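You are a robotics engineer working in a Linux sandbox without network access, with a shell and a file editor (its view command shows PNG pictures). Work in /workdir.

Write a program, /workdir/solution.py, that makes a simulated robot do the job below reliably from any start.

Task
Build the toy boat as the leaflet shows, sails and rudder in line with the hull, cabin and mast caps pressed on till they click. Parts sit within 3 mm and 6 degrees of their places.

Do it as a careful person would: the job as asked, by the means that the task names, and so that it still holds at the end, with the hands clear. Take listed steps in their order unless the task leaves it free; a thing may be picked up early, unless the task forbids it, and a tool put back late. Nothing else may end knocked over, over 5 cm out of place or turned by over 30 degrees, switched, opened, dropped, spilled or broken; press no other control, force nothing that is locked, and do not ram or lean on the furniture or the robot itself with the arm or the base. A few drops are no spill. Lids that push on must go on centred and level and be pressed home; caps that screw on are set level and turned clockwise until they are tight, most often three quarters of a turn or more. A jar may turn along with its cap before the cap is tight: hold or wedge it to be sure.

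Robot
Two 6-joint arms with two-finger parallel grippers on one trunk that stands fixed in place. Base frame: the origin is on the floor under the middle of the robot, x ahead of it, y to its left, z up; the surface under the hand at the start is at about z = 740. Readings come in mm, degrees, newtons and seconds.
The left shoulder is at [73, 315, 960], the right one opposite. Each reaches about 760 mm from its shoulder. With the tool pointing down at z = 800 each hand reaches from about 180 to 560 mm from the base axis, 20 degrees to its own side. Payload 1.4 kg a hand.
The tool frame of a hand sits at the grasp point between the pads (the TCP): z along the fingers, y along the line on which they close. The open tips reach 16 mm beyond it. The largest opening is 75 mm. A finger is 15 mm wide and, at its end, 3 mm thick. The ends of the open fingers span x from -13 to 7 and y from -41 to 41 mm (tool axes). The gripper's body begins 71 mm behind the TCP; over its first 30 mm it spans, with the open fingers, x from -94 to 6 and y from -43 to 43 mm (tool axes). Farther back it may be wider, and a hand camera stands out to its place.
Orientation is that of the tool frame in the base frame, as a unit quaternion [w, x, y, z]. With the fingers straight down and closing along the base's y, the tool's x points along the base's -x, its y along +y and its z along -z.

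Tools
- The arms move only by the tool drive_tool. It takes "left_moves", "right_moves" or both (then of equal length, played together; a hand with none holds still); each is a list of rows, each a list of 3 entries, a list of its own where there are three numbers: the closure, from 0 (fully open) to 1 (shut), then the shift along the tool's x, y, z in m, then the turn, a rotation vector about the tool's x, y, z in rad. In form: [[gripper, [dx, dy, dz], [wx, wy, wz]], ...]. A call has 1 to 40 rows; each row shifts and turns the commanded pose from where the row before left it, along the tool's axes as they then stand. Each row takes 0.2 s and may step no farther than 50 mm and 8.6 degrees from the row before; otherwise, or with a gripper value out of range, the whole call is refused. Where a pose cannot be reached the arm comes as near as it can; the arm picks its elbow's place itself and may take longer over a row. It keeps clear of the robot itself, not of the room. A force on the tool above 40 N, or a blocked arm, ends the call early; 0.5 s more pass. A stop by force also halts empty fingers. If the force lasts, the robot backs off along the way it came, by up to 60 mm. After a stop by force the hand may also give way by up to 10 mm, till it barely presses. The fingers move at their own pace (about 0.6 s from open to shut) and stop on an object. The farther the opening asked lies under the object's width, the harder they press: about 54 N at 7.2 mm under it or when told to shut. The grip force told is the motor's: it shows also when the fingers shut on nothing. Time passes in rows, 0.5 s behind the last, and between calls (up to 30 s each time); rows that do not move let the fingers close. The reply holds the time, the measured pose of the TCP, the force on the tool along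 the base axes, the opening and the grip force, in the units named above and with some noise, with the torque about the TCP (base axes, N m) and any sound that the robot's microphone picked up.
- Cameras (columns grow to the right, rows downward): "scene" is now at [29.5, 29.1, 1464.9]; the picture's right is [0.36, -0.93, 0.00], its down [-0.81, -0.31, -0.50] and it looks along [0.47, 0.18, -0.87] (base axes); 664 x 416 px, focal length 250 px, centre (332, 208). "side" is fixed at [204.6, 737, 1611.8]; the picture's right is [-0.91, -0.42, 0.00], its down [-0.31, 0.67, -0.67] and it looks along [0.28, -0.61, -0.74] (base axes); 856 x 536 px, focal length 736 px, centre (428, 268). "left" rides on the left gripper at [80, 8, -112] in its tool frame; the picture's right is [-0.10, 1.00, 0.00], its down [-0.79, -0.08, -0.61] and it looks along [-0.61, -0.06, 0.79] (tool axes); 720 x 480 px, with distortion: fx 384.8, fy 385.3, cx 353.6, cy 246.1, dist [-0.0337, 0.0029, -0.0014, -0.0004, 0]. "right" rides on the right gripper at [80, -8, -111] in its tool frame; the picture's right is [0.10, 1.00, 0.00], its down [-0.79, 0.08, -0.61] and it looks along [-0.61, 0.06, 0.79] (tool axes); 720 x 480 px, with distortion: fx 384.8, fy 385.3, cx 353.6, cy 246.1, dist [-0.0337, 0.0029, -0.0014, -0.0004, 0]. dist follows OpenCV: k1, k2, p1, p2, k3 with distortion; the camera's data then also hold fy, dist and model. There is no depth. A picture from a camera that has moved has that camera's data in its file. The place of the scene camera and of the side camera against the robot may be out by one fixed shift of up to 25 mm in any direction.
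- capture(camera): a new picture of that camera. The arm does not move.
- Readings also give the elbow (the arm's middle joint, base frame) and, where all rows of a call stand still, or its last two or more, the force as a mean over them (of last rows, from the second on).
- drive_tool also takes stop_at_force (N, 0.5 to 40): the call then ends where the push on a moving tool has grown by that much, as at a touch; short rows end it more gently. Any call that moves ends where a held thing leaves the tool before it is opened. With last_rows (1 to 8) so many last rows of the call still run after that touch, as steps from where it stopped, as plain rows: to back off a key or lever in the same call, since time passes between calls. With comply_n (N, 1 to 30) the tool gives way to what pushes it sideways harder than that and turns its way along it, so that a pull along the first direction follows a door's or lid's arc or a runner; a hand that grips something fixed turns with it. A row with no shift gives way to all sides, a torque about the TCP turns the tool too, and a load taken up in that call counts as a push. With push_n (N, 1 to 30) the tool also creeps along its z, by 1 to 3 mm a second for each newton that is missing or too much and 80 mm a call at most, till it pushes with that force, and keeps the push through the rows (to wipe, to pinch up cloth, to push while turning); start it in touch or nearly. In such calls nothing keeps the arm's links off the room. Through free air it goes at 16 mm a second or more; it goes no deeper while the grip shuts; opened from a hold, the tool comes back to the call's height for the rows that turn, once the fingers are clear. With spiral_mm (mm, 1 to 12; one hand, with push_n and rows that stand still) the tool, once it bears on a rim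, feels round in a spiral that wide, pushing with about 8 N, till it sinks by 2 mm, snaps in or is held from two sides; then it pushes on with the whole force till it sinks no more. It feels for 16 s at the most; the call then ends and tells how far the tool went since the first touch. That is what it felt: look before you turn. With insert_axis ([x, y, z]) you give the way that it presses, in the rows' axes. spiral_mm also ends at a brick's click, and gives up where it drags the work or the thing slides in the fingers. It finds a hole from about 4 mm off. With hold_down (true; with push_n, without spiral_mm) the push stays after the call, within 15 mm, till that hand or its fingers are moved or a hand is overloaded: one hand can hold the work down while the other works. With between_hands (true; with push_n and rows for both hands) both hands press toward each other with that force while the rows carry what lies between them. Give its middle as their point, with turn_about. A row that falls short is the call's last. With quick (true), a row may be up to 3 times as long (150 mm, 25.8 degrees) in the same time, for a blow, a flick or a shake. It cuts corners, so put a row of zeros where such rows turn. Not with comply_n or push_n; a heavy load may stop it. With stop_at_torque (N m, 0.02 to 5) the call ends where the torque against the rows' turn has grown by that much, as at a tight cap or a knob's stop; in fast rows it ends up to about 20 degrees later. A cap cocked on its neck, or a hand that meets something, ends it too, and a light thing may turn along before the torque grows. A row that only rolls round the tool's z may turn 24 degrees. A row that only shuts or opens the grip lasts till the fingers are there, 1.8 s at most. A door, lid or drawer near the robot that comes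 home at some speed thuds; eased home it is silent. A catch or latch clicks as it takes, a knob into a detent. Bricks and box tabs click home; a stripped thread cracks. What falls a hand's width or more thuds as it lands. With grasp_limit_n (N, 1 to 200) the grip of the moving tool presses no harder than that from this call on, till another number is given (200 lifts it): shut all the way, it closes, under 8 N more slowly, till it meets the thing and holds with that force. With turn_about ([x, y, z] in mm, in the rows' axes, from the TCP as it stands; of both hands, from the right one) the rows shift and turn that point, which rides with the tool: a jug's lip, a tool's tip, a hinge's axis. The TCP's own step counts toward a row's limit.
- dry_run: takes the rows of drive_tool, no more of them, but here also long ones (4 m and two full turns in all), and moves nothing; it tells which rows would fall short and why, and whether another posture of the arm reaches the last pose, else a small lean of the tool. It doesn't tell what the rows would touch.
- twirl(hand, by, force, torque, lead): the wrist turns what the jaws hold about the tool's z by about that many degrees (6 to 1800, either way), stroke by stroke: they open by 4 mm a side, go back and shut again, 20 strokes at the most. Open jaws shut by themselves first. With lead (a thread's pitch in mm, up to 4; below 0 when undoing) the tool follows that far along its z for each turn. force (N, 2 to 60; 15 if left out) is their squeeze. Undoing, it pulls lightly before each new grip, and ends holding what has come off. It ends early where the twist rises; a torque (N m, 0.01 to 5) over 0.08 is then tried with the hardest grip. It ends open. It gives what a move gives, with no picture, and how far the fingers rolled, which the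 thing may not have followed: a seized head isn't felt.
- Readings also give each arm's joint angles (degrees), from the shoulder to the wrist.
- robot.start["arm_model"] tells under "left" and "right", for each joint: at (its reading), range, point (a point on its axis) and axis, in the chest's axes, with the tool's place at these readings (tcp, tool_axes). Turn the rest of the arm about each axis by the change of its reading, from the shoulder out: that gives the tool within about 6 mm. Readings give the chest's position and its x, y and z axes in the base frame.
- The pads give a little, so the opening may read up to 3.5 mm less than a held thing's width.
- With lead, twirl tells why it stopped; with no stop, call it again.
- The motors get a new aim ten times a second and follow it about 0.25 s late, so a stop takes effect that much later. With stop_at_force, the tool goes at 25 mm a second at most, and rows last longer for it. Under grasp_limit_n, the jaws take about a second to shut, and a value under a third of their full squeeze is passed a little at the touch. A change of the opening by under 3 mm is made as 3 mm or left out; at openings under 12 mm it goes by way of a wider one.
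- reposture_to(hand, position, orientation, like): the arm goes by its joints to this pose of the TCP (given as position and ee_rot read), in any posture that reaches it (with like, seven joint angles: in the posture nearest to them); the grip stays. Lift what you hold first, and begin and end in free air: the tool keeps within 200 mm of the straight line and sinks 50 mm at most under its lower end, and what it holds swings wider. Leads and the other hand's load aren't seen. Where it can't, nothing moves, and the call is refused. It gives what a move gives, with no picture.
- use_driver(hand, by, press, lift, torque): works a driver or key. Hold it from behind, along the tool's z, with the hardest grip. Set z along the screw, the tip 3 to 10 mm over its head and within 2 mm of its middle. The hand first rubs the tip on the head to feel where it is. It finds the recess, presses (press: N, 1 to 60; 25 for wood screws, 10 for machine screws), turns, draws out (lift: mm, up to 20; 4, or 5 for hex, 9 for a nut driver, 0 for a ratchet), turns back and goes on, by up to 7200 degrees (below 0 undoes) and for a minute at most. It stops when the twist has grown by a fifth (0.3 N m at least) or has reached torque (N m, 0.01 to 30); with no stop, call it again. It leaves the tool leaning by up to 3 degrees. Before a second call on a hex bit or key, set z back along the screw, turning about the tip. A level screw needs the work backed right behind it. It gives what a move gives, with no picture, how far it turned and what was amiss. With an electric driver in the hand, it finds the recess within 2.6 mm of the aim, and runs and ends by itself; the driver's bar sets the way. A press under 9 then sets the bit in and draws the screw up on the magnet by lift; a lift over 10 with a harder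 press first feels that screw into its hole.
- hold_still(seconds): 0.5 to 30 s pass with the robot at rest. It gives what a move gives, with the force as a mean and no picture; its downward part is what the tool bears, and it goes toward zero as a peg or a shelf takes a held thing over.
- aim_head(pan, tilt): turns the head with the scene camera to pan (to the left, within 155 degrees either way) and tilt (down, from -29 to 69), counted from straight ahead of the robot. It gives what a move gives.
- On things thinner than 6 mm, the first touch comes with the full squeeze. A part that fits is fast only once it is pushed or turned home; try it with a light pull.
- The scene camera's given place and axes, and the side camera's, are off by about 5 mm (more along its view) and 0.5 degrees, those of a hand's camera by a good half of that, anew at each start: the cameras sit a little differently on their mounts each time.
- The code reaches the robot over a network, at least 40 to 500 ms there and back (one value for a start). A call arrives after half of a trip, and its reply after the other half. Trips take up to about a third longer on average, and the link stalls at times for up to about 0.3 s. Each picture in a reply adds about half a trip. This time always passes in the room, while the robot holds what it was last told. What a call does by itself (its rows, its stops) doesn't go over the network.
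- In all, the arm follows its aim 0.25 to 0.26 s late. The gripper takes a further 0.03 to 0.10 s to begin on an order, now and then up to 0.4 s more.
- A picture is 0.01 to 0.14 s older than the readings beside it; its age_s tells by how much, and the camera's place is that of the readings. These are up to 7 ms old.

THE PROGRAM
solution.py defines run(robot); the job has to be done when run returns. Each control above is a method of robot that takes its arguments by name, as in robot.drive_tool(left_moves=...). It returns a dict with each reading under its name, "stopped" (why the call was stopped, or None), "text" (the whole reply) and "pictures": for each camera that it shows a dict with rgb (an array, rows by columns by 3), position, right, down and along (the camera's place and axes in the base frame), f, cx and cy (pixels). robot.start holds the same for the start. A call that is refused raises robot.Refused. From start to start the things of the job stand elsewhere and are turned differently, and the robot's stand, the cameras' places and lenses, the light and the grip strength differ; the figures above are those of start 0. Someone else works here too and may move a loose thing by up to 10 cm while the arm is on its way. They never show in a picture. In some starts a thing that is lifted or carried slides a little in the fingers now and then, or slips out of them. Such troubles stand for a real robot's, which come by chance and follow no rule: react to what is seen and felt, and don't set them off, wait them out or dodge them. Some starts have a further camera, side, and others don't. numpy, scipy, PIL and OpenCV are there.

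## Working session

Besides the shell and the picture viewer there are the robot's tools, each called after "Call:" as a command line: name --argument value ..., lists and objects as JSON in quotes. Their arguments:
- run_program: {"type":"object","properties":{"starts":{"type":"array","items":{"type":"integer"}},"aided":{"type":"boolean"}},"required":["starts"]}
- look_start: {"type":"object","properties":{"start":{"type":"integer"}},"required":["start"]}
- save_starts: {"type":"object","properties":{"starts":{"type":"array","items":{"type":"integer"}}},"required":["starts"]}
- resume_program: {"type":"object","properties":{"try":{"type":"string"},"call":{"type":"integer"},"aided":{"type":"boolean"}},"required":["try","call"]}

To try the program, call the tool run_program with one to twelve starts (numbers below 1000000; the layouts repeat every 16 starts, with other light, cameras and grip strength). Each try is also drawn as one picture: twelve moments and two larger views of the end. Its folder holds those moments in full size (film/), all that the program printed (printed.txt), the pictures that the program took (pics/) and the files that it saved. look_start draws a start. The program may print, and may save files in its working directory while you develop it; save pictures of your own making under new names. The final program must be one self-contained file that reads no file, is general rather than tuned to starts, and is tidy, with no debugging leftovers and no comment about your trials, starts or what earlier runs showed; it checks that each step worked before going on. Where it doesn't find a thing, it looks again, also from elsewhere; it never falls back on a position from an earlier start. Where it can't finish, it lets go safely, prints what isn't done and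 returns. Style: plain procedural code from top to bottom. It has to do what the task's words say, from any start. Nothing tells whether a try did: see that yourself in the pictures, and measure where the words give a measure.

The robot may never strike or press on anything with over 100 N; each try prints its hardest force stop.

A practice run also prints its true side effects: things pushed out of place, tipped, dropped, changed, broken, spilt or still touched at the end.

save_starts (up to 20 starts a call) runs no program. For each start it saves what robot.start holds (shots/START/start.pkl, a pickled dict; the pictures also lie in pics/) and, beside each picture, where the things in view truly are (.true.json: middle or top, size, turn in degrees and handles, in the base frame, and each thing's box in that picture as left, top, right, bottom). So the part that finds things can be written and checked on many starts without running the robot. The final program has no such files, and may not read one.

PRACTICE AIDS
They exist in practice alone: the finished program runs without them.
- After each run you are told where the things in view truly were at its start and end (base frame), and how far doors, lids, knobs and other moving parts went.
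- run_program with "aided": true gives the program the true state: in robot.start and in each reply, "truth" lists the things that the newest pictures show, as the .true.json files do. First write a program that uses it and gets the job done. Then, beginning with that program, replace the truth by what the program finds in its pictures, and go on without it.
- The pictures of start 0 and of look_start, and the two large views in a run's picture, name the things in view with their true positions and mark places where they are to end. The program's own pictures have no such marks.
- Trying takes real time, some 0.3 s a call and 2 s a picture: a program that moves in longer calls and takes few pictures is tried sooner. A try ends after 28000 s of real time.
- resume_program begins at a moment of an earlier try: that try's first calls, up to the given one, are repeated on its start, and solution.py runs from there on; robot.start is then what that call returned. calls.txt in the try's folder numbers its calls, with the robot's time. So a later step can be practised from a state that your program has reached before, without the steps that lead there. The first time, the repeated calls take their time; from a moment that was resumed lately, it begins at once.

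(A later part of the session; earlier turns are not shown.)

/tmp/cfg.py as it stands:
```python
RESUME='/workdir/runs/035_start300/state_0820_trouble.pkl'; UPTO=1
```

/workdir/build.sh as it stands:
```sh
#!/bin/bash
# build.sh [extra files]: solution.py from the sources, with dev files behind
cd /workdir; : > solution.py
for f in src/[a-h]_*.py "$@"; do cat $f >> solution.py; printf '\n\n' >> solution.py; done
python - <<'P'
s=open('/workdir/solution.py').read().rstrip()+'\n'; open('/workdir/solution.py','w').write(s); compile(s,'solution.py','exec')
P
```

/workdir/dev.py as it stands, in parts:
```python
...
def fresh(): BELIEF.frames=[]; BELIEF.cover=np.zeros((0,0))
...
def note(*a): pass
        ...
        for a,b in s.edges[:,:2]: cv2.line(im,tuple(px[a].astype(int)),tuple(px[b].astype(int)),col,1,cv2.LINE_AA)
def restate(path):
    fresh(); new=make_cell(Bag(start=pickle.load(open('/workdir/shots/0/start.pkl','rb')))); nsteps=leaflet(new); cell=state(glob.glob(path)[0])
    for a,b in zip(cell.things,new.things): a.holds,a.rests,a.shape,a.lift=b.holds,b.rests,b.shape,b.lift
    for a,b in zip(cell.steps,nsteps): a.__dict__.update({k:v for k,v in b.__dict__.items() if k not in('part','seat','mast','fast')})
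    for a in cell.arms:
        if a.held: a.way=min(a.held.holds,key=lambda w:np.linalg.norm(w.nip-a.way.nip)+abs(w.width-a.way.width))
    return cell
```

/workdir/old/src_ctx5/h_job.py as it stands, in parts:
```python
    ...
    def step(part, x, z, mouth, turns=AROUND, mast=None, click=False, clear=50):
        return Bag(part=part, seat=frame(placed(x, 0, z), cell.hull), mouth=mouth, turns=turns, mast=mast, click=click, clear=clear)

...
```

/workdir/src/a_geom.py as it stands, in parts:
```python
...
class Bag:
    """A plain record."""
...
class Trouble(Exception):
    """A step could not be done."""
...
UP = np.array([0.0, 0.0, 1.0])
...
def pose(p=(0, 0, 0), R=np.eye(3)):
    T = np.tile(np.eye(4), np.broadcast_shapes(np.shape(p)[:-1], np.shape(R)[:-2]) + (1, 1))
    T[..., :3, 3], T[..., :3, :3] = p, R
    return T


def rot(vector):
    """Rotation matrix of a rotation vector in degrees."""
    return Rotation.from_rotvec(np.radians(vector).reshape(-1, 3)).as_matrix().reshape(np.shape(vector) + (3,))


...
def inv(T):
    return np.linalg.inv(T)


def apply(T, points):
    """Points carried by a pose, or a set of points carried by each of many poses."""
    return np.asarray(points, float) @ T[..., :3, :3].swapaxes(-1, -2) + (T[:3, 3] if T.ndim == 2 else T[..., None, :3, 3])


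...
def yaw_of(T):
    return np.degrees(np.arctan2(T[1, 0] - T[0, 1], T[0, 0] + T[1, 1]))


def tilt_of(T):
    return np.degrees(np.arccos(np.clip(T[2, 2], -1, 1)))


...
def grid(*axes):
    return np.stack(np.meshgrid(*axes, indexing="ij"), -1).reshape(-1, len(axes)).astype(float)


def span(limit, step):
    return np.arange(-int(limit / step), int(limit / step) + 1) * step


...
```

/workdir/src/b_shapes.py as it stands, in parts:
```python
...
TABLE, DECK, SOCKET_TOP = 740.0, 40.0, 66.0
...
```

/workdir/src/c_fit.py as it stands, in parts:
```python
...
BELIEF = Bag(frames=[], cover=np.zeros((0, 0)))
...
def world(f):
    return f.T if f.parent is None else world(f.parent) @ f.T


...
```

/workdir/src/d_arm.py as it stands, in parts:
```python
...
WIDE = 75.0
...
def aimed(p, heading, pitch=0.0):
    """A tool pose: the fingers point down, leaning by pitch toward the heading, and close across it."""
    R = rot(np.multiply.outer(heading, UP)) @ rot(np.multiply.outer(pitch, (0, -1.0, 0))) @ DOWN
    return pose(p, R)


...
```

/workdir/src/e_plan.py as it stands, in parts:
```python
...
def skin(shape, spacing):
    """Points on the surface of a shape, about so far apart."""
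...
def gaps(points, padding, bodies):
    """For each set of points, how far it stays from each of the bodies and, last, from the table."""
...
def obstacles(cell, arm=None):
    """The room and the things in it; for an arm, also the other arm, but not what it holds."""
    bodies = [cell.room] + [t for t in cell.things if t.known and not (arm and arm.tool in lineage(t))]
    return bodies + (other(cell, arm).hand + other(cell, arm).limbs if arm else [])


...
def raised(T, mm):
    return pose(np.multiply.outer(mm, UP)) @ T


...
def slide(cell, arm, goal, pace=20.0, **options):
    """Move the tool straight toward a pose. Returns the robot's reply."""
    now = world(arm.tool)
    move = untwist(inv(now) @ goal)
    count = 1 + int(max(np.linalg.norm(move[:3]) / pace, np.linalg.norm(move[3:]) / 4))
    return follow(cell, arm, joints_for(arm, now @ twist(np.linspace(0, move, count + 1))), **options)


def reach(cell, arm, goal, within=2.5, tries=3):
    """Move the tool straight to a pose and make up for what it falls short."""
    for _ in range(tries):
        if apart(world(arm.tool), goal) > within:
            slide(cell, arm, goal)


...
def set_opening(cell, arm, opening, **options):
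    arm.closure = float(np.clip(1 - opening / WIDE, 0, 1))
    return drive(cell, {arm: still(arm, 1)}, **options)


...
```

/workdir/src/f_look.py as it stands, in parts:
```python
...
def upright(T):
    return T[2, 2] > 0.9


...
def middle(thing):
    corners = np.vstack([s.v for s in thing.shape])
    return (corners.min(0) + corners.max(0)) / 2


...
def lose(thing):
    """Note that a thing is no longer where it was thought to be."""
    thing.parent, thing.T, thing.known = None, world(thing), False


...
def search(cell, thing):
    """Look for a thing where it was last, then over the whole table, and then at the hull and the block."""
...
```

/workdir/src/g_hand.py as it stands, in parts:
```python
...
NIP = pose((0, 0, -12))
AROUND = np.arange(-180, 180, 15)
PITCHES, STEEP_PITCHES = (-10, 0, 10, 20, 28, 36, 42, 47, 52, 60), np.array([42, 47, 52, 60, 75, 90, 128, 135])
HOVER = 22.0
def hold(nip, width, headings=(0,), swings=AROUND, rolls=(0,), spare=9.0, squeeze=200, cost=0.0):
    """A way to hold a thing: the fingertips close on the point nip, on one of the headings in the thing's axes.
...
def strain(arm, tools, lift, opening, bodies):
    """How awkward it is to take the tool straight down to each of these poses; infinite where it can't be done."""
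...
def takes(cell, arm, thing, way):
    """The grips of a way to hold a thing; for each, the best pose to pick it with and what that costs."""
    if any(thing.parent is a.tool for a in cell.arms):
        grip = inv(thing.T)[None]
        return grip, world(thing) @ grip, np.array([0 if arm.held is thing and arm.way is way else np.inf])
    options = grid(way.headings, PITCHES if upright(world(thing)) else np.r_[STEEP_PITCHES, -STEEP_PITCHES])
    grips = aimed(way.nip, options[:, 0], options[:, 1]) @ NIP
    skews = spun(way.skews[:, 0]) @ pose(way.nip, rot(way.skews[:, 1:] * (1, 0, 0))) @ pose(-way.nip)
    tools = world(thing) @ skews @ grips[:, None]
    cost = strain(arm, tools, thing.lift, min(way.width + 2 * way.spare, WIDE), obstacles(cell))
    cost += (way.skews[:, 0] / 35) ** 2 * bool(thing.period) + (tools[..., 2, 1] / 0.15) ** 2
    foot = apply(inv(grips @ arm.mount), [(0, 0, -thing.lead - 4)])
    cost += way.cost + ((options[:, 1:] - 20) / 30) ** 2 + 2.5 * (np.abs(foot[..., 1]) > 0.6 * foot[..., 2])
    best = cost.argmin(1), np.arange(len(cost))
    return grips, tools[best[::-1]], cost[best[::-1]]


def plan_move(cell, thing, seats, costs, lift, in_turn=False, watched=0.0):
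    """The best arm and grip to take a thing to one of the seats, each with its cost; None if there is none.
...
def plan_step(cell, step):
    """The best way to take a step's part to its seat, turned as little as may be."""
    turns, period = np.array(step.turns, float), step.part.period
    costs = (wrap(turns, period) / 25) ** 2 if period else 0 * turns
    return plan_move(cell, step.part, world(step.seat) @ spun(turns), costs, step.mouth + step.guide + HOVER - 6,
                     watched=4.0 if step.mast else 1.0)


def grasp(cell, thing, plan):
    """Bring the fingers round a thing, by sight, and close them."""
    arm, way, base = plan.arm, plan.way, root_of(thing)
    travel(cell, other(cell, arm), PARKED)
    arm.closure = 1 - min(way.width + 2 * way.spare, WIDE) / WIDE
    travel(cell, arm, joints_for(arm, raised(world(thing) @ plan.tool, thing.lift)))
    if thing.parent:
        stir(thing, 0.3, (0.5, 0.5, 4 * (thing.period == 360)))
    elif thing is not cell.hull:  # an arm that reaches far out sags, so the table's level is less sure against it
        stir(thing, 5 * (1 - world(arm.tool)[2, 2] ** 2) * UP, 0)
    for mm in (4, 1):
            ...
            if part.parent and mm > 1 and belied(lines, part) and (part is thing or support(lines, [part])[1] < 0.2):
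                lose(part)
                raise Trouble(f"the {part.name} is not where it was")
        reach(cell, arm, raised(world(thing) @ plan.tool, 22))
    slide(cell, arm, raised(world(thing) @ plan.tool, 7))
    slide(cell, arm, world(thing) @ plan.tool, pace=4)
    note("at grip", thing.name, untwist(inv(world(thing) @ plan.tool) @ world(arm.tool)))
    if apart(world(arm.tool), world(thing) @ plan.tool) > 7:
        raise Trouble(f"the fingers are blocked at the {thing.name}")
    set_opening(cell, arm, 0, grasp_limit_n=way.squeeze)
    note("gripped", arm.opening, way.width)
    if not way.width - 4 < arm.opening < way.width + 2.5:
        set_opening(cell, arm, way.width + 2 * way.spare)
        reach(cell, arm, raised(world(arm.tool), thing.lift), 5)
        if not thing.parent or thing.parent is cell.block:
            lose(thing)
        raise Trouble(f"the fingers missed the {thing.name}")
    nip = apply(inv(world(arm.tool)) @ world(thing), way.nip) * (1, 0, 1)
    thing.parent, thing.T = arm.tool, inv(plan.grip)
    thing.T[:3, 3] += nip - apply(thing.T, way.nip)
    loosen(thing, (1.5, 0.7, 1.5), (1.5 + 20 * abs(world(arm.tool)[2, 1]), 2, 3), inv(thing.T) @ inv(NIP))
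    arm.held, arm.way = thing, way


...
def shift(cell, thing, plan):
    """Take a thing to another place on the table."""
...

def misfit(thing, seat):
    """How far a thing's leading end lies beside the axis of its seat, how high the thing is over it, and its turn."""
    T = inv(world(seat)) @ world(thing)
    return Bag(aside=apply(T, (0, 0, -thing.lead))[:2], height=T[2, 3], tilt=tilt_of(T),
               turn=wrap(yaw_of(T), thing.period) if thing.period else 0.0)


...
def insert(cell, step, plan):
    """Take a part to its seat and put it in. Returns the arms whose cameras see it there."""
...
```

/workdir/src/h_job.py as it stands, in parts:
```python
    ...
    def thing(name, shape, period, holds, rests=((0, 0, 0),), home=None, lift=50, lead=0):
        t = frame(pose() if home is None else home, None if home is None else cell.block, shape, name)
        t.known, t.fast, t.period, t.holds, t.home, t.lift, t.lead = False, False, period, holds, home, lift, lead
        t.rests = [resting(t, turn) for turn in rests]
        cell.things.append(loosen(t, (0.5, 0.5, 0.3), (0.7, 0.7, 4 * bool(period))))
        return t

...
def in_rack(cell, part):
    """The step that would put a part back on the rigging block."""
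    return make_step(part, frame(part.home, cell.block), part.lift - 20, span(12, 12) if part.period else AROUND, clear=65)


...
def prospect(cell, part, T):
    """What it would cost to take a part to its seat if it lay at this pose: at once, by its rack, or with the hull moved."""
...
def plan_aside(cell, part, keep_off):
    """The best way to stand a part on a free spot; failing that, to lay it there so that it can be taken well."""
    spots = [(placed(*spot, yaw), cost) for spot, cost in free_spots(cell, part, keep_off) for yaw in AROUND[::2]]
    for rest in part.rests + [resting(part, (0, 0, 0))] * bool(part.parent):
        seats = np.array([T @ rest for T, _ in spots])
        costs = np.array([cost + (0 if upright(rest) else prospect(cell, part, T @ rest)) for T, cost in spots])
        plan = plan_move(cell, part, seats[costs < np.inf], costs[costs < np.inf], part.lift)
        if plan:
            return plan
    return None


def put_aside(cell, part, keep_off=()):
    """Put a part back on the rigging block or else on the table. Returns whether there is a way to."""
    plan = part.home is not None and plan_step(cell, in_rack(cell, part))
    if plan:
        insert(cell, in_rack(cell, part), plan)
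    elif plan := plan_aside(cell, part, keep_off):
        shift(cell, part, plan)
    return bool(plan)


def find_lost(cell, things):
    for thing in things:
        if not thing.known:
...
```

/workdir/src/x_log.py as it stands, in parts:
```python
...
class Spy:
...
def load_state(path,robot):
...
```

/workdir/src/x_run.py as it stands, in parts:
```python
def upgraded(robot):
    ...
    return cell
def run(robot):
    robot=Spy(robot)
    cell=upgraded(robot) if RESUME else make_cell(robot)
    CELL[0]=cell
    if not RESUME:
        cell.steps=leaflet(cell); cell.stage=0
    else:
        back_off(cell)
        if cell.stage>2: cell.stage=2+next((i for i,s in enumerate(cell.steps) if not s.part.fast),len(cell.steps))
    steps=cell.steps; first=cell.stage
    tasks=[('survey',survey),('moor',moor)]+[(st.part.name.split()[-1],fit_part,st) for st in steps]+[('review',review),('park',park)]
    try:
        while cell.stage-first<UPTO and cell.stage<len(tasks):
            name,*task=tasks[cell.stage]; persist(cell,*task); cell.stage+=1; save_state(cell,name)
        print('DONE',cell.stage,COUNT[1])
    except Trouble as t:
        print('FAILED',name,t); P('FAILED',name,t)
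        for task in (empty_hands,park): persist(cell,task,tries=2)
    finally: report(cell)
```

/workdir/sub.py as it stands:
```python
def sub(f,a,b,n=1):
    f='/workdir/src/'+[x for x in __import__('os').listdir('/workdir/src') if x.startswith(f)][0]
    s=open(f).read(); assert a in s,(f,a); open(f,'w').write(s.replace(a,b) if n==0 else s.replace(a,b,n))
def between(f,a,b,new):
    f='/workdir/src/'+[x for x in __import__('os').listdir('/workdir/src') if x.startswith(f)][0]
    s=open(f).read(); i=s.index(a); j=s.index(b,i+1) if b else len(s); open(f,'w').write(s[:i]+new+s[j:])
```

View /workdir/view/a.png

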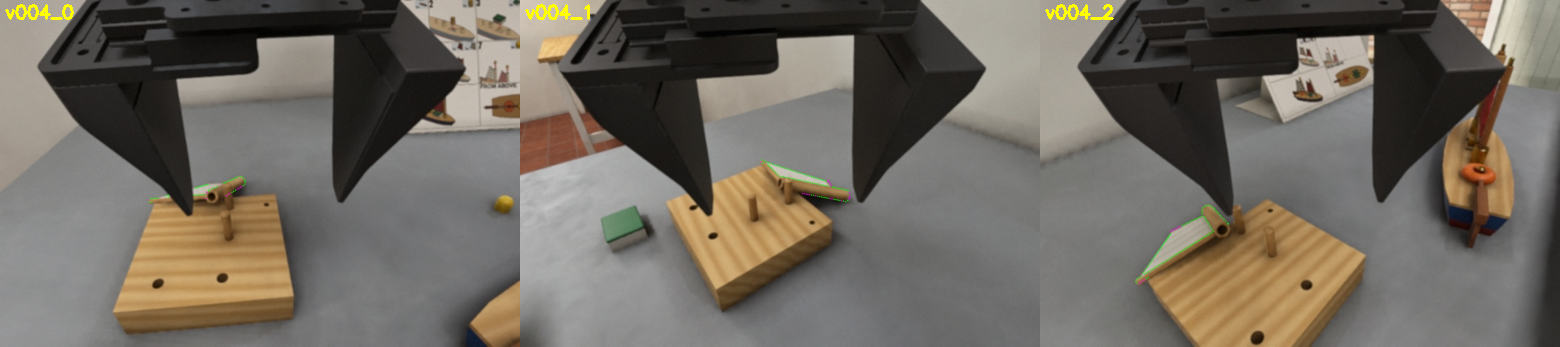

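```bash
cd /workdir && cp -r src old/src_ctx11 && cat > /tmp/e.py <<'E'
import sys; sys.path.insert(0,'/workdir')
from sub import *
sub('g_','''PITCHES if upright(world(thing)) else np.r_[STEEP_PITCHES, -STEEP_PITCHES])''','''PITCHES if upright(world(thing)) else np.r_[STEEP_PITCHES, -STEEP_PITCHES])''')
sub('g_','''np.array([42, 47, 52, 60, 75, 90, 128, 135])''','''np.array([10, 28, 42, 47, 52, 60, 75, 90, 110, 128, 135])''')
sub('g_','''def grasp(cell, thing, plan):
    """Bring the fingers round a thing, by sight, and close them."""
''','''def approach(cell, thing, plan):
    """Bring the open fingers round a thing, by sight."""
''')
sub('g_','''        raise Trouble(f"the fingers are blocked at the {thing.name}")
    set_opening(cell, arm, 0, grasp_limit_n=way.squeeze)
''','''        raise Trouble(f"the fingers are blocked at the {thing.name}")


def grasp(cell, thing, plan):
    """Close the fingers on a thing."""
    arm, way = plan.arm, plan.way
    approach(cell, thing, plan)
    set_opening(cell, arm, 0, grasp_limit_n=way.squeeze)
''')
sub('g_','''def misfit(thing, seat):''','''def plan_haul(cell, thing, keep_off):
    """The best way to nip a thing anyhow and take it a hand's length into the open; None if there is none."""
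    solid, points = thing.shape[0], apply(world(thing), skin(thing.shape, 10))
    half = np.ptp(solid.v, axis=0) / 2
    nips = apply(world(thing), solid.centre + np.outer(span(max(half.max() - 10, 0), 15), np.eye(3)[half.argmax()]))
    options = grid(range(len(nips)), AROUND, (0, 20, 40, 55))
    tools = aimed(np.maximum(nips[options[:, 0].astype(int)], (0, -np.inf, TABLE + 7)), options[:, 1], options[:, 2]) @ NIP
    others = [b for b in obstacles(cell) if b is not thing]
    runs = grid(AROUND[::2], (70, 130), (4, 50))
    across, lifts = rot(runs[:, :1] * UP)[..., 0] * runs[:, 1:2], runs[:, 2:] * UP
    paths = np.stack([0 * lifts, 0.1 * across + lifts, across + lifts, across + (TABLE + 1 - points[:, 2].min()) * UP], 1)
    passes = np.linspace(paths[:, :-1], paths[:, 1:], 5, axis=2).reshape(len(paths), -1, 3)
    gap = gaps(points + passes.reshape(-1, 1, 3), 0, others)[:, :-1].reshape(len(paths), -1, len(others))
    room = gaps(points + paths[:, -1:], 0, others + list(keep_off))[:, :-1].min(1)
    prices = np.where((gap > np.minimum(gap[:, :1] - 1, 8)).all((1, 2)), 200 / np.clip(room, 1, 50) + runs[:, 2] / 50, np.inf)
    best = None
    for arm, opening in ((a, mm) for a in cell.arms if not a.held for mm in (34, 54, WIDE)):
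        taking = strain(arm, tools, thing.lift, opening, others + [thing]) + (options[:, 2] / 40) ** 2
        handy = np.abs(np.linalg.norm((points.mean(0) + paths[:, -1] - arm.stand[:3, 3])[:, :2], axis=1) - 340) / 20
        for i in (i for i in np.argsort(taking)[:4] if taking[i] < np.inf):
            for j in (j for j in np.argsort(prices + handy)[:8] if taking[i] + prices[j] + handy[j] < (best.cost if best else np.inf)):
                if np.isfinite(strain(arm, pose(passes[j] + UP) @ tools[i], 0, opening / 2, others)).all():
                    best = Bag(arm=arm, way=hold((0, 0, 0), opening, spare=0), tool=inv(world(thing)) @ tools[i],
                               path=paths[j], cost=taking[i] + prices[j] + handy[j])
    return best


def haul(cell, thing, plan):
    """Nip a thing lightly, take it along the plan's path and leave it there. It will have turned on the way."""
    arm = plan.arm
    note("haul", thing.name, arm.name, plan.cost, plan.way.width, plan.path[-2])
    approach(cell, thing, plan)
    start = world(arm.tool)
    set_opening(cell, arm, 0, grasp_limit_n=20)
    note("gripped", arm.opening)
    for offset in plan.path[1:]:
        if slide(cell, arm, pose(offset) @ start, pace=6, stop_at_force=20)["stopped"]:
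            break
    thing.T = world(arm.tool) @ inv(start) @ thing.T
    set_opening(cell, arm, plan.way.width)
    reach(cell, arm, raised(world(arm.tool), thing.lift), 5)
    lose(thing)


def misfit(thing, seat):''')
sub('h_','''        shift(cell, part, plan)
    return bool(plan)
''','''        shift(cell, part, plan)
    elif plan := part.parent is None and plan_haul(cell, part, keep_off):
        haul(cell, part, plan)
        search(cell, part)
    return bool(plan)
''')
s=open('/workdir/dev.py').read()
s=s[:s.index('def restate')]+'''def restate(path):
    fresh(); src=open('/workdir/src/x_log.py').read(); exec(src[src.index('def load_state'):src.index('def report')].replace('COUNT[1]=n',''),globals())
    src=open('/workdir/src/x_run.py').read(); globals()['RESUME']=glob.glob(path)[0]; exec(src[:src.index('def run')],globals())
    return upgraded(Bag(dry_run=lambda **k:{'text':''}))
'''
open('/workdir/dev.py','w').write(s)
E
python /tmp/e.py; for r in 301 302 305 306 307; do echo == $r; grep -n "DROP\|TROUBLE\|FAILED" runs/035_start$r/log.txt | cut -c1-170; done
```

```text
== 301
74:[107 156] DROP cabin travel [305.1  19.1 840.1] opening 0.0 -> [([460.0, -81.0, 751.0], 22.0, 0)]
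75:[108 156] TROUBLE the cabin slipped from the fingers
216:[346 454] DROP red sail travel [494.1 289.5 859.4] opening 0.0 -> [([573.0, 215.0, 746.0], -169.0, 90)]
217:[347 454] TROUBLE the red sail slipped from the fingers
224:[355 473] TROUBLE the red sail is out of reach
231:[363 496] TROUBLE the red sail is out of reach
238:[371 521] TROUBLE the red sail is out of reach
245:[379 542] TROUBLE the red sail is out of reach
247:[379 542] FAILED sail the red sail is out of reach
256:[394 561] DROP white sail travel [420.3 211.1 897.6] opening 0.0 -> [([402.0, 169.0, 772.0], 17.0, 90)]
257:[395 561] TROUBLE the white sail slipped from the fingers
265:[407 586] TROUBLE the white sail is out of reach
271:[419 613] TROUBLE the white sail is out of reach
281:[431 639] TROUBLE the white sail is out of reach
292:[461 686] TROUBLE the white sail is out of reach
294:[461 686] FAILED sail the white sail is out of reach
301:[474 700] DROP mast cap lift [599.6 -42.2 771.3] opening 0.0 -> [([591.0, -43.0, 750.0], -24.0, 0)]
302:[475 700] TROUBLE the mast cap slipped from the fingers
== 302
81:[124 180] DROP cabin travel [317.6 -15.1 807.6] opening 0.0 -> [([442.0, -80.0, 751.0], 38.0, 180)]
82:[125 180] TROUBLE the cabin slipped from the fingers
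105:[153 229] TROUBLE the cabin is out of reach
124:[169 274] TROUBLE the cabin is out of reach
141:[185 321] TROUBLE the cabin is out of reach
154:[201 370] TROUBLE the cabin is out of reach
156:[201 370] FAILED cabin the cabin is out of reach
163:[215 395] DROP rudder lift [445.9 228.8 818.7] opening 0.0 -> [([444.0, 225.0, 769.0], 70.0, 3)]
164:[216 395] TROUBLE the rudder slipped from the fingers
199:[281 467] DROP life ring lift [641.5 -51.3 766. ] opening 0.0 -> [([642.0, -46.0, 747.0], -90.0, 0)]
200:[282 467] TROUBLE the life ring slipped from the fingers
261:[389 606] DROP mast lift [389.4 364.5 801. ] opening 4.3 -> [([389.0, 368.0, 828.0], -126.0, 1)]
262:[390 607] TROUBLE the mast slipped from the fingers
422:[660 965] TROUBLE the mast cap is not where it was
== 305
50:[73 117] DROP ballast travel [441.5  44.7 809.3] opening 0.0 -> [([378.0, -44.0, 756.0], 134.0, 0)]
51:[74 118] TROUBLE the ballast slipped from the fingers
71:[103 157] TROUBLE the hull has been moved
107:[172 232] DROP cabin travel [614.7 -64.2 789.2] opening 0.0 -> [([609.0, -62.0, 751.0], -56.0, 0)]
108:[173 232] TROUBLE the cabin slipped from the fingers
243:[375 487] DROP rudder lift [542.5 272.1 812.7] opening 0.0 -> [([544.0, 262.0, 769.0], 89.0, 4)]
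244:[376 487] TROUBLE the rudder slipped from the fingers
323:[518 672] DROP mast travel [413.1 197.6 817.5] opening 0.0 -> [([413.0, 143.0, 745.0], 168.0, 90)]
324:[519 673] TROUBLE the mast slipped from the fingers
364:[597 768] DROP red sail travel [407.1  60.4 915.1] opening 0.0 -> [([349.0, 261.0, 762.0], -135.0, 106)]
365:[598 768] TROUBLE the red sail slipped from the fingers
372:[610 792] TROUBLE the red sail is out of reach
378:[616 810] TROUBLE the red sail is out of reach
384:[646 864] TROUBLE the red sail is out of reach
390:[658 894] TROUBLE the red sail is out of reach
392:[658 894] FAILED sail the red sail is out of reach
== 306
169:[230 352] DROP life ring travel [ 322.7 -220.1  824.4] opening 0.0 -> [([308.0, -247.0, 747.0], -121.0, 0)]
170:[231 353] TROUBLE the life ring slipped from the fingers
198:[280 424] TROUBLE the rigging block is not where it was
209:[304 460] DROP mast travel [464.8 210.7 809.3] opening 0.0 -> [([456.0, 179.0, 764.0], -22.0, 107)]
210:[305 460] TROUBLE the mast slipped from the fingers
222:[316 473] TROUBLE the mast is not where it was
232:[324 492] TROUBLE the mast is out of reach
243:[332 517] TROUBLE the mast is out of reach
245:[332 517] FAILED mast the mast is out of reach
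252:[344 536] DROP mast lift [493.3 357.3 780. ] opening 8.5 -> [([491.0, 358.0, 828.0], -109.0, 1)]
276:[358 570] TROUBLE the mast has come down beside its seat
340:[451 727] TROUBLE the mast cap has been moved
349:[467 741] DROP mast cap travel [ 582.  -126.9  829.2] opening 0.0 -> [([604.0, -187.0, 750.0], 103.0, 0)]
350:[468 741] TROUBLE the mast cap slipped from the fingers
== 307
66:[83 129] DROP ballast travel [330.5  11.7 804.4] opening 0.0 -> [([355.0, -33.0, 752.0], -46.0, 90)]
67:[84 129] TROUBLE the ballast slipped from the fingers
79:[100 159] TROUBLE the ballast is out of reach
89:[108 182] TROUBLE the ballast is out of reach
99:[116 206] TROUBLE the ballast is out of reach
109:[124 232] TROUBLE the ballast is out of reach
111:[124 232] FAILED ballast the ballast is out of reach
118:[138 250] DROP cabin lift [586.2  16.1 780.8] opening 0.0 -> [([585.0, 8.0, 751.0], 135.0, 0)]
119:[139 251] TROUBLE the cabin slipped from the fingers
179:[228 355] DROP rudder lift [437.  422.2 812.5] opening 0.0 -> [([442.0, 412.0, 769.0], 78.0, 4)]
180:[229 355] TROUBLE the rudder slipped from the fingers
183:[233 362] TROUBLE the rigging block is not where it was
240:[343 514] DROP mast travel [436.3 239.  830.8] opening 0.0 -> [([446.0, 188.0, 745.0], -176.0, 90)]
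241:[344 515] TROUBLE the mast slipped from the fingers
384:[580 870] DROP mast cap travel [578.3 -91.8 824.7] opening 0.0 -> [([605.0, -129.0, 750.0], -157.0, 0)]
385:[581 870] TROUBLE the mast cap slipped from the fingers
442:[659 970] DROP mast cap travel [344.5  60.2 946.8] opening 0.0 -> [([371.0, 29.0, 750.0], -102.0, 0)]
443:[660 970] TROUBLE the mast cap slipped from the fingers
465:[677 1026] TROUBLE the mast cap has been moved
```

```bash
cd /workdir && cat > t_haul.py <<'E'
from dev import *
for path in sys.argv[1:]:
    cell=restate(path); step=next(s for s in cell.steps if not s.part.fast); part=step.part; part.known=True
    print(path,part.name,apply(part.T,middle(part)),round(tilt_of(part.T)),round(yaw_of(part.T)),'hull',cell.hull.T[:3,3],round(yaw_of(cell.hull.T)))
    for name,f in (('step',lambda:plan_step(cell,step)),('rack',lambda:part.home is not None and plan_step(cell,in_rack(cell,part))),('aside',lambda:plan_aside(cell,part,())),('haul',lambda:plan_haul(cell,part,()))):
        t=time.time(); p=f(); print('  ',name,'%.1fs'%(time.time()-t),p and (p.arm.name,round(p.cost,1),p.way.width,round(180-tilt_of(part.T@p.tool)),p.path[-2] if name=='haul' else (p.seat[:3,3],round(tilt_of(p.seat)))))
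E
export OPENBLAS_NUM_THREADS=1; python t_haul.py 'runs/037*/state_0844_found.pkl' 'runs/035_start300/state_0995*' 'runs/035_start307/state_0100*' 'runs/035_start301/state_0355*' 'runs/035_start302/state_0153*'
```

```text
runs/037*/state_0844_found.pkl white sail [529.29 421.04 766.37] 115 -119 hull [313.75  32.88 739.79] -76
   step 0.0s None
   rack 0.0s None
   aside 8.8s None
   haul 0.4s ('left', np.float64(15.8), 34, 20, array([  65.  , -112.58,    4.  ]))
runs/035_start300/state_0995* mast cap [366.44  17.02 750.01] 0 1 hull [312.9   32.48 739.8 ] -76
   step 1.0s None
   rack 0.0s False
   aside 42.8s None
   haul 0.6s None
runs/035_start307/state_0100* ballast [355.54 -29.87 751.77] 90 45 hull [308.94  38.21 740.02] -105
   step 0.2s None
   rack 0.0s False
   aside 12.7s None
   haul 0.5s ('right', np.float64(8.1), 75.0, 0, array([  65.  , -112.58,   50.  ]))
runs/035_start301/state_0355* red sail [576.82 213.26 745.88] 90 -172 hull [311.96  39.3  739.86] -105
   step 0.1s None
   rack 0.1s None
   aside 7.8s None
   haul 0.4s ('left', np.float64(9.2), 75.0, 0, array([-70.,  -0.,   4.]))
runs/035_start302/state_0153* cabin [438.03 -82.62 750.86] 179 55 hull [329.09   0.43 740.  ] -120
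   step 0.0s None
   rack 0.0s False
   aside 15.4s None
   haul 0.6s ('right', np.float64(4.9), 75.0, 0, array([ -65.  , -112.58,    4.  ]))
```

```bash
cd /workdir && cat > /tmp/e.py <<'E'
import sys; sys.path.insert(0,'/workdir')
from sub import *
between('h_','''        seats = np.array([T @ rest for T, _ in spots])''','''        if plan:
            return plan
    return None
''','''        seats, costs = np.array([T @ rest for T, _ in spots]), np.array([cost for _, cost in spots])
        plan = plan_move(cell, part, seats, costs, part.lift)
        if plan and not upright(rest):
            plan = plan_move(cell, part, seats, costs + [prospect(cell, part, T) for T in seats], part.lift)
''')
sub('x_run','''def run(robot):
    robot=Spy(robot)
''','''def nearest_state(robot):
    def miss(p):
        cell=load_state(p,None); return sum(np.linalg.norm(a.reading[:3,3]-robot.start[a.name+'_position']) for a in cell.arms)
    best=min(RESUME.split(),key=miss); print('state',best,round(miss(best),1)); BELIEF.frames=[]; BELIEF.cover=np.zeros((0,0)); return best
def run(robot):
    global RESUME
    if RESUME: RESUME=nearest_state(robot)
    robot=Spy(robot)
''')
E
python /tmp/e.py; cat > mk.sh <<'E'
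#!/bin/bash
# mk.sh ["RUN_start@call ..."] [upto] [runner]
cd /workdir; S=""; for a in $1; do S="$S $(realpath $(ls runs/${a%@*}/state_$(printf %04d ${a#*@})_* | head -1))"; done
echo "RESUME='${S# }'; UPTO=${2:-99}" > /tmp/cfg.py; ./build.sh /tmp/cfg.py src/x_log.py ${3:-src/x_run.py}
E
./mk.sh "035_start300@820 035_start300@957 035_start307@84 035_start301@347 035_start301@395 035_start302@125 035_start305@598 035_start306@305" 1; cat /tmp/cfg.py
```

```text
RESUME='/workdir/runs/035_start300/state_0820_trouble.pkl /workdir/runs/035_start300/state_0957_trouble.pkl /workdir/runs/035_start307/state_0084_trouble.pkl /workdir/runs/035_start301/state_0347_trouble.pkl /workdir/runs/035_start301/state_0395_trouble.pkl /workdir/runs/035_start302/state_0125_trouble.pkl /workdir/runs/035_start305/state_0598_trouble.pkl /workdir/runs/035_start306/state_0305_trouble.pkl'; UPTO=1
```

Call:
resume_program --try "035_start300" --call 820 --aided true

```text
start 300: the program ran to its end; ended at 1716 s after 417 calls; force stops 0; side effects: none; picture: runs/038_start300/film.png
truly, at the start (base frame, mm): boat hull middle [554.0, 78.0, 773.0], turned 92.0 degrees; ballast weight middle [410.0, -69.0, 756.0], turned 2.0 degrees; life ring middle [400.0, 87.0, 747.0], turned -67.0 degrees; rudder middle [478.0, 321.0, 769.0], turned 72.0 degrees; mast middle [420.0, 464.0, 827.0], turned -108.0 degrees; white sail middle [461.0, 427.0, 831.0], turned -108.0 degrees; mast middle [402.0, 407.0, 827.0], turned -108.0 degrees; red sail middle [508.0, 412.0, 831.0], turned -108.0 degrees; boat cabin middle [614.0, -275.0, 751.0], turned 131.0 degrees; mast cap middle [449.0, -169.0, 750.0], turned -116.0 degrees; mast cap middle [467.0, 10.0, 750.0], turned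 167.0 degrees; rigging block middle [451.0, 406.0, 777.0], turned -108.0 degrees
truly, at the end (base frame, mm): boat hull middle [316.0, 33.0, 773.0], turned -76.0 degrees; ballast weight middle [321.0, 14.0, 779.0], turned 2.0 degrees; life ring middle [297.0, 113.0, 788.0], turned -134.0 degrees; rudder middle [281.0, 174.0, 771.0], turned -76.0 degrees; mast middle [306.0, 69.0, 855.0], turned 172.0 degrees; white sail middle [297.0, 110.0, 859.0], turned -77.0 degrees; mast middle [332.0, -37.0, 855.0], turned -131.0 degrees; red sail middle [323.0, 3.0, 858.0], turned -77.0 degrees; boat cabin middle [296.0, 493.0, 751.0], turned -90.0 degrees; mast cap middle [450.0, -172.0, 750.0], turned -116.0 degrees; mast cap middle [467.0, 10.0, 750.0], turned 167.0 degrees; rigging block middle [424.0, 397.0, 777.0], turned -90.0 degrees
state /workdir/runs/035_start300/state_0820_trouble.pkl 0.3
TROUBLE 875 the white sail is out of reach
TROUBLE 891 the white sail is out of reach
TROUBLE 1007 the white sail is out of reach
DONE 9 1237
```

Call:
resume_program --try "035_start307" --call 84 --aided true

```text
start 307: the program ran to its end; ended at 319 s after 126 calls; force stops 0; side effects: none; picture: runs/039_start307/film.png
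truly, at the start (base frame, mm): boat hull middle [440.0, 220.0, 773.0], turned 38.0 degrees; ballast weight middle [493.0, -80.0, 756.0], turned -23.0 degrees; life ring middle [379.0, -58.0, 747.0], turned 117.0 degrees; rudder middle [441.0, 410.0, 769.0], turned 56.0 degrees; mast middle [425.0, 563.0, 827.0], turned -124.0 degrees; white sail middle [454.0, 517.0, 831.0], turned -124.0 degrees; mast middle [391.0, 514.0, 827.0], turned -124.0 degrees; red sail middle [495.0, 489.0, 831.0], turned -124.0 degrees; boat cabin middle [589.0, 9.0, 751.0], turned 115.0 degrees; mast cap middle [421.0, -201.0, 750.0], turned -138.0 degrees; mast cap middle [609.0, -132.0, 750.0], turned -158.0 degrees; rigging block middle [439.0, 500.0, 777.0], turned -124.0 degrees
truly, at the end (base frame, mm): boat hull middle [312.0, 36.0, 773.0], turned -106.0 degrees; ballast weight middle [307.0, 18.0, 779.0], turned -62.0 degrees; life ring middle [380.0, -60.0, 747.0], turned 119.0 degrees; rudder middle [441.0, 410.0, 769.0], turned 56.0 degrees; mast middle [425.0, 563.0, 827.0], turned -124.0 degrees; white sail middle [454.0, 517.0, 831.0], turned -124.0 degrees; mast middle [391.0, 514.0, 827.0], turned -124.0 degrees; red sail middle [495.0, 489.0, 831.0], turned -124.0 degrees; boat cabin middle [589.0, 9.0, 751.0], turned 115.0 degrees; mast cap middle [479.0, -271.0, 750.0], turned -139.0 degrees; mast cap middle [609.0, -132.0, 750.0], turned -158.0 degrees
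state /workdir/runs/035_start307/state_0084_trouble.pkl 0.5
TROUBLE 137 the ballast is out of reach
DONE 3 210
```

Call:
resume_program --try "035_start302" --call 125 --aided true

```text
start 302: the program ran to its end; ended at 430 s after 167 calls; force stops 0; side effects: none; picture: runs/040_start302/film.png
truly, at the start (base frame, mm): boat hull middle [531.0, 82.0, 773.0], turned -177.0 degrees; ballast weight middle [312.0, -247.0, 756.0], turned 102.0 degrees; life ring middle [645.0, -45.0, 747.0], turned -90.0 degrees; rudder middle [444.0, 225.0, 769.0], turned 71.0 degrees; mast middle [388.0, 368.0, 827.0], turned -109.0 degrees; white sail middle [428.0, 331.0, 831.0], turned -109.0 degrees; mast middle [368.0, 312.0, 827.0], turned -109.0 degrees; red sail middle [475.0, 315.0, 831.0], turned -109.0 degrees; boat cabin middle [569.0, -193.0, 751.0], turned 97.0 degrees; mast cap middle [565.0, -284.0, 750.0], turned -19.0 degrees; mast cap middle [506.0, -414.0, 750.0], turned -151.0 degrees; rigging block middle [418.0, 311.0, 777.0], turned -109.0 degrees
truly, at the end (base frame, mm): boat hull middle [331.0, 5.0, 773.0], turned -120.0 degrees; ballast weight middle [322.0, -12.0, 779.0], turned 55.0 degrees; life ring middle [645.0, -45.0, 747.0], turned -90.0 degrees; rudder middle [444.0, 225.0, 769.0], turned 71.0 degrees; mast middle [388.0, 368.0, 827.0], turned -109.0 degrees; white sail middle [428.0, 331.0, 831.0], turned -109.0 degrees; mast middle [368.0, 312.0, 827.0], turned -109.0 degrees; red sail middle [475.0, 315.0, 831.0], turned -109.0 degrees; boat cabin middle [321.0, -13.0, 791.0], turned -120.0 degrees; mast cap middle [565.0, -284.0, 750.0], turned -19.0 degrees; mast cap middle [506.0, -414.0, 750.0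], turned -151.0 degrees; rigging block middle [418.0, 311.0, 777.0], turned -109.0 degrees
state /workdir/runs/035_start302/state_0125_trouble.pkl 0.5
TROUBLE 199 the cabin is out of reach
TROUBLE 228 the cabin has been moved
DONE 4 292
```

Call:
resume_program --try "035_start306" --call 305 --aided true

```text
start 306: the program ran to its end; ended at 547 s after 56 calls; force stops 0; side effects: none; picture: runs/041_start306/film.png
truly, at the start (base frame, mm): boat hull middle [530.0, 24.0, 773.0], turned 146.0 degrees; ballast weight middle [323.0, -77.0, 756.0], turned -56.0 degrees; life ring middle [311.0, -247.0, 747.0], turned -121.0 degrees; rudder middle [547.0, 207.0, 769.0], turned 58.0 degrees; mast middle [524.0, 360.0, 827.0], turned -122.0 degrees; white sail middle [555.0, 315.0, 831.0], turned -122.0 degrees; mast middle [492.0, 309.0, 827.0], turned -122.0 degrees; red sail middle [597.0, 288.0, 831.0], turned -122.0 degrees; boat cabin middle [506.0, -249.0, 751.0], turned 126.0 degrees; mast cap middle [566.0, -255.0, 750.0], turned 94.0 degrees; mast cap middle [516.0, -131.0, 750.0], turned 157.0 degrees; rigging block middle [540.0, 297.0, 777.0], turned -122.0 degrees
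truly, at the end (base frame, mm): boat hull middle [348.0, 84.0, 773.0], turned -64.0 degrees; ballast weight middle [356.0, 66.0, 779.0], turned -72.0 degrees; life ring middle [312.0, 159.0, 788.0], turned 131.0 degrees; rudder middle [285.0, 215.0, 771.0], turned -64.0 degrees; mast middle [491.0, 359.0, 827.0], turned -110.0 degrees; white sail middle [527.0, 322.0, 831.0], turned -104.0 degrees; mast middle [381.0, 17.0, 855.0], turned -94.0 degrees; red sail middle [571.0, 306.0, 831.0], turned -100.0 degrees; boat cabin middle [357.0, 67.0, 791.0], turned 116.0 degrees; mast cap middle [566.0, -255.0, 750.0], turned 94.0 degrees; mast cap middle [516.0, -131.0, 750.0], turned 157.0 degrees; rigging block middle [521.0, 300.0, 777.0], turned -110.0 degrees
state /workdir/runs/035_start306/state_0305_trouble.pkl 0.2
DONE 7 361
```

```bash
cd /workdir && for r in 038 039 040; do echo == $r; grep -v "look v\|seek \|attitude\|^\[[0-9 ]*\]    \| off \|pressed" runs/${r}_*/log.txt | cut -c1-170; done
```

```text
== 038
[821 0]   truth mast [333. -37. 855.] -132.0 2
[821 0]   truth mast cap [467.  10. 750.] 167.0 0
[844 36] haul white sail left 15.8 34 [  65.  -112.6    4. ]
[853 45] at grip white sail [ 1.5  0.6  0.3 -0.   0.2 -0.1]
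[854 46]   truth white sail [545. 429. 770.] -116.0 119
[854 46] gripped 15.3
[856 53]   truth white sail [609. 318. 774.] -116.0 119
[858 55]   truth white sail [603. 321. 746.] -121.0 90
[875 73] berth [314.   33.1] -75.7 0.6 1.8 5.4 True
[875 73] TROUBLE the white sail is out of reach
[875 73] == state trouble
[891 90] berth [314.1  33.1] -75.7 0.6 1.8 5.4 True
[891 90] TROUBLE the white sail is out of reach
[891 90] == state trouble
[907 107] haul white sail left 14.0 75.0 [ -65.  -112.6   50. ]
[917 114] at grip white sail [-1.2 -0.1 -0.9  0.2 -0.1  0.1]
[918 116]   truth white sail [630. 330. 747.] -149.0 90
[918 116] gripped 15.6
[919 119]   truth white sail [625. 320. 799.] -149.0 90
[920 125]   truth white sail [561. 219. 796.] -149.0 91
[921 127]   truth white sail [565. 218. 755.] -149.0 91
[1007 259] berth [314.3  33.5] -75.7 0.6 1.8 5.4 True
[1007 259] TROUBLE the white sail is out of reach
[1007 259] == state trouble
[1091 406] haul white sail left 7.7 75.0 [-130.   -0.    4.]
[1093 414] travel left 2 [ 19.6  62.2  47.9  69.3  87.2 -84.4] [ 0.2 -1.5  2.5 -2.1 -0.2  0.4] None
[1102 419] at grip white sail [ 0.1 -0.4 -0.9  0.  -0.1 -0.1]
[1103 421]   truth white sail [595. 203. 746.] 165.0 90
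[1103 421] gripped 15.9
[1104 422]   truth white sail [581. 204. 748.] 165.0 90
[1105 427]   truth white sail [466. 204. 749.] 166.0 90
[1156 501] plan white sail left 29.3 [ 58.1 -58.1  75.7] -150.8 [  0.    0.  103.5]
[1164 507] at grip white sail [ 1.3  1.1 -1.9 -0.1  0.1 -0.1]
[1165 508] gripped 15.1 16.2
[1168 511] in hand [-1.8  0.1  1.2] 75.1 0.3
[1175 525] in hand [-1.5  0.2  0.9] 75.0 0.0
[1221 586] seen on white sail mast 252.0 0.86
[1221 586] result white sail [-0.1  0.8] 0.6 2.5 -90.0 False
[1221 586] adjust white sail right 2.4 -90.0 0.0
[1230 596] at grip white sail [-0.7  0.2 -0.9  0.   0.1  0.2]
[1231 597] gripped 15.3 16.2
[1232 599] turn -89.4
[1234 614] turn -0.7
[1237 622] seen on white sail mast 77.0 0.93
[1237 622] result white sail [-0.8  0.6] 0.4 1.9 -0.6 False
[1237 622] == state sail
== 039
[85 74]   truth mast [391. 514. 827.] -124.0 0
[85 74]   truth mast cap [ 609. -132.  750.] -158.0 0
[108 100] haul ballast right 8.0 75.0 [  65.  -112.6   50. ]
[115 105] at grip ballast [ 0.7 -1.5 -0.  -0.1  0.2  0.1]
[116 107] gripped 33.5
[117 110]   truth ballast weight [359. -44. 800.] -34.0 90
[118 115]   truth ballast weight [ 419. -146.  806.] -34.0 90
[119 117]   truth ballast weight [ 417. -147.  753.] -34.0 90
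[137 135] berth [308.8  38.8] -105.3 3.2 4.7 5.3 True
[137 136] TROUBLE the ballast is out of reach
[137 136] == state trouble
[161 175] at grip ballast [-1.5 -0.7 -0.1 -0.1  0.1 -0.1]
[162 176] gripped 22.8 23.6
[165 180] in hand [0.4 0.  0.1] 75.3 -0.6
[168 188] in hand [0.3 0.1 0.3] 75.3 -0.6
[171 191] down [ 359.6 -149.7  750.2] 91.3
[174 193] plan ballast right 4.7 [  0. -52.   0.] 74.7 [ 0.   0.  27.5]
[181 197] at grip ballast [-0.5 -0.5  0.5  0.1  0.2 -0.3]
[182 198] gripped 22.9 23.6
[184 200] in hand [ 0.6  0.1 -1.7] 50.9 -0.1
[191 216] in hand [ 1.   0.  -2.5] 51.0 -0.3
[210 238] seen on ballast hull 43.0 0.88
[210 238] result ballast [-0.6  0.6] -0.3 0.3 0.0 False
[210 238] == state ballast
== 040
[126 111]   truth mast [368. 312. 827.] -109.0 0
[126 111]   truth mast cap [ 506. -414.  750.] -151.0 0
[129 113] seen on cabin hull 0.0 0.00
[133 117] seen on cabin hull 7.5 0.06
[137 121] seen on cabin hull 0.0 0.00
[161 155] haul cabin right 4.9 75.0 [ -65.  -112.6    4. ]
[169 162] at grip cabin [ 0.3 -1.2  0.1 -0.1 -0.   0. ]
[170 164] gripped 41.5
[171 165]   truth boat cabin [432. -89. 753.] 46.0 180
[172 169]   truth boat cabin [ 377. -192.  756.] 45.0 180
[199 198] berth [330.    0.6] -120.1 3.0 4.4 5.0 True
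[199 198] TROUBLE the cabin is out of reach
[199 198] == state trouble
[227 247]   truth boat cabin [ 307. -187.  751.] 44.0 180
[228 249] TROUBLE the cabin has been moved
[228 249] == state trouble
[236 262] at grip cabin [-0.1  0.8 -0.9 -0.3  0.1 -0.1]
[237 264] gripped 41.2 43
[239 267] in hand [ 2.5  0.4 -0.1] -128.6 0.1
[242 278] in hand [2.6 0.3 0.2] -128.2 0.2
[244 280] down [ 329.6 -231.6  767.1] 88.5
[248 283] plan cabin right 5.5 [  0. -47.   0.] 59.8 [ 0.  0. 11.]
[258 292] at grip cabin [ 0.6 -0.1 -0.9 -0.  -0.4 -0.1]
[259 293] gripped 43.0 43
[261 296] in hand [ 2.6 -0.5 -1.4] 47.7 -1.4
[268 313] in hand [ 3.7 -0.2 -3.3] 48.4 -1.1
[285 337]   says heard: snap
[292 344] seen on cabin hull 254.5 0.98
[292 344] result cabin [0.2 0.2] 0.3 0.4 -0.1 True
[292 344] == state cabin
```

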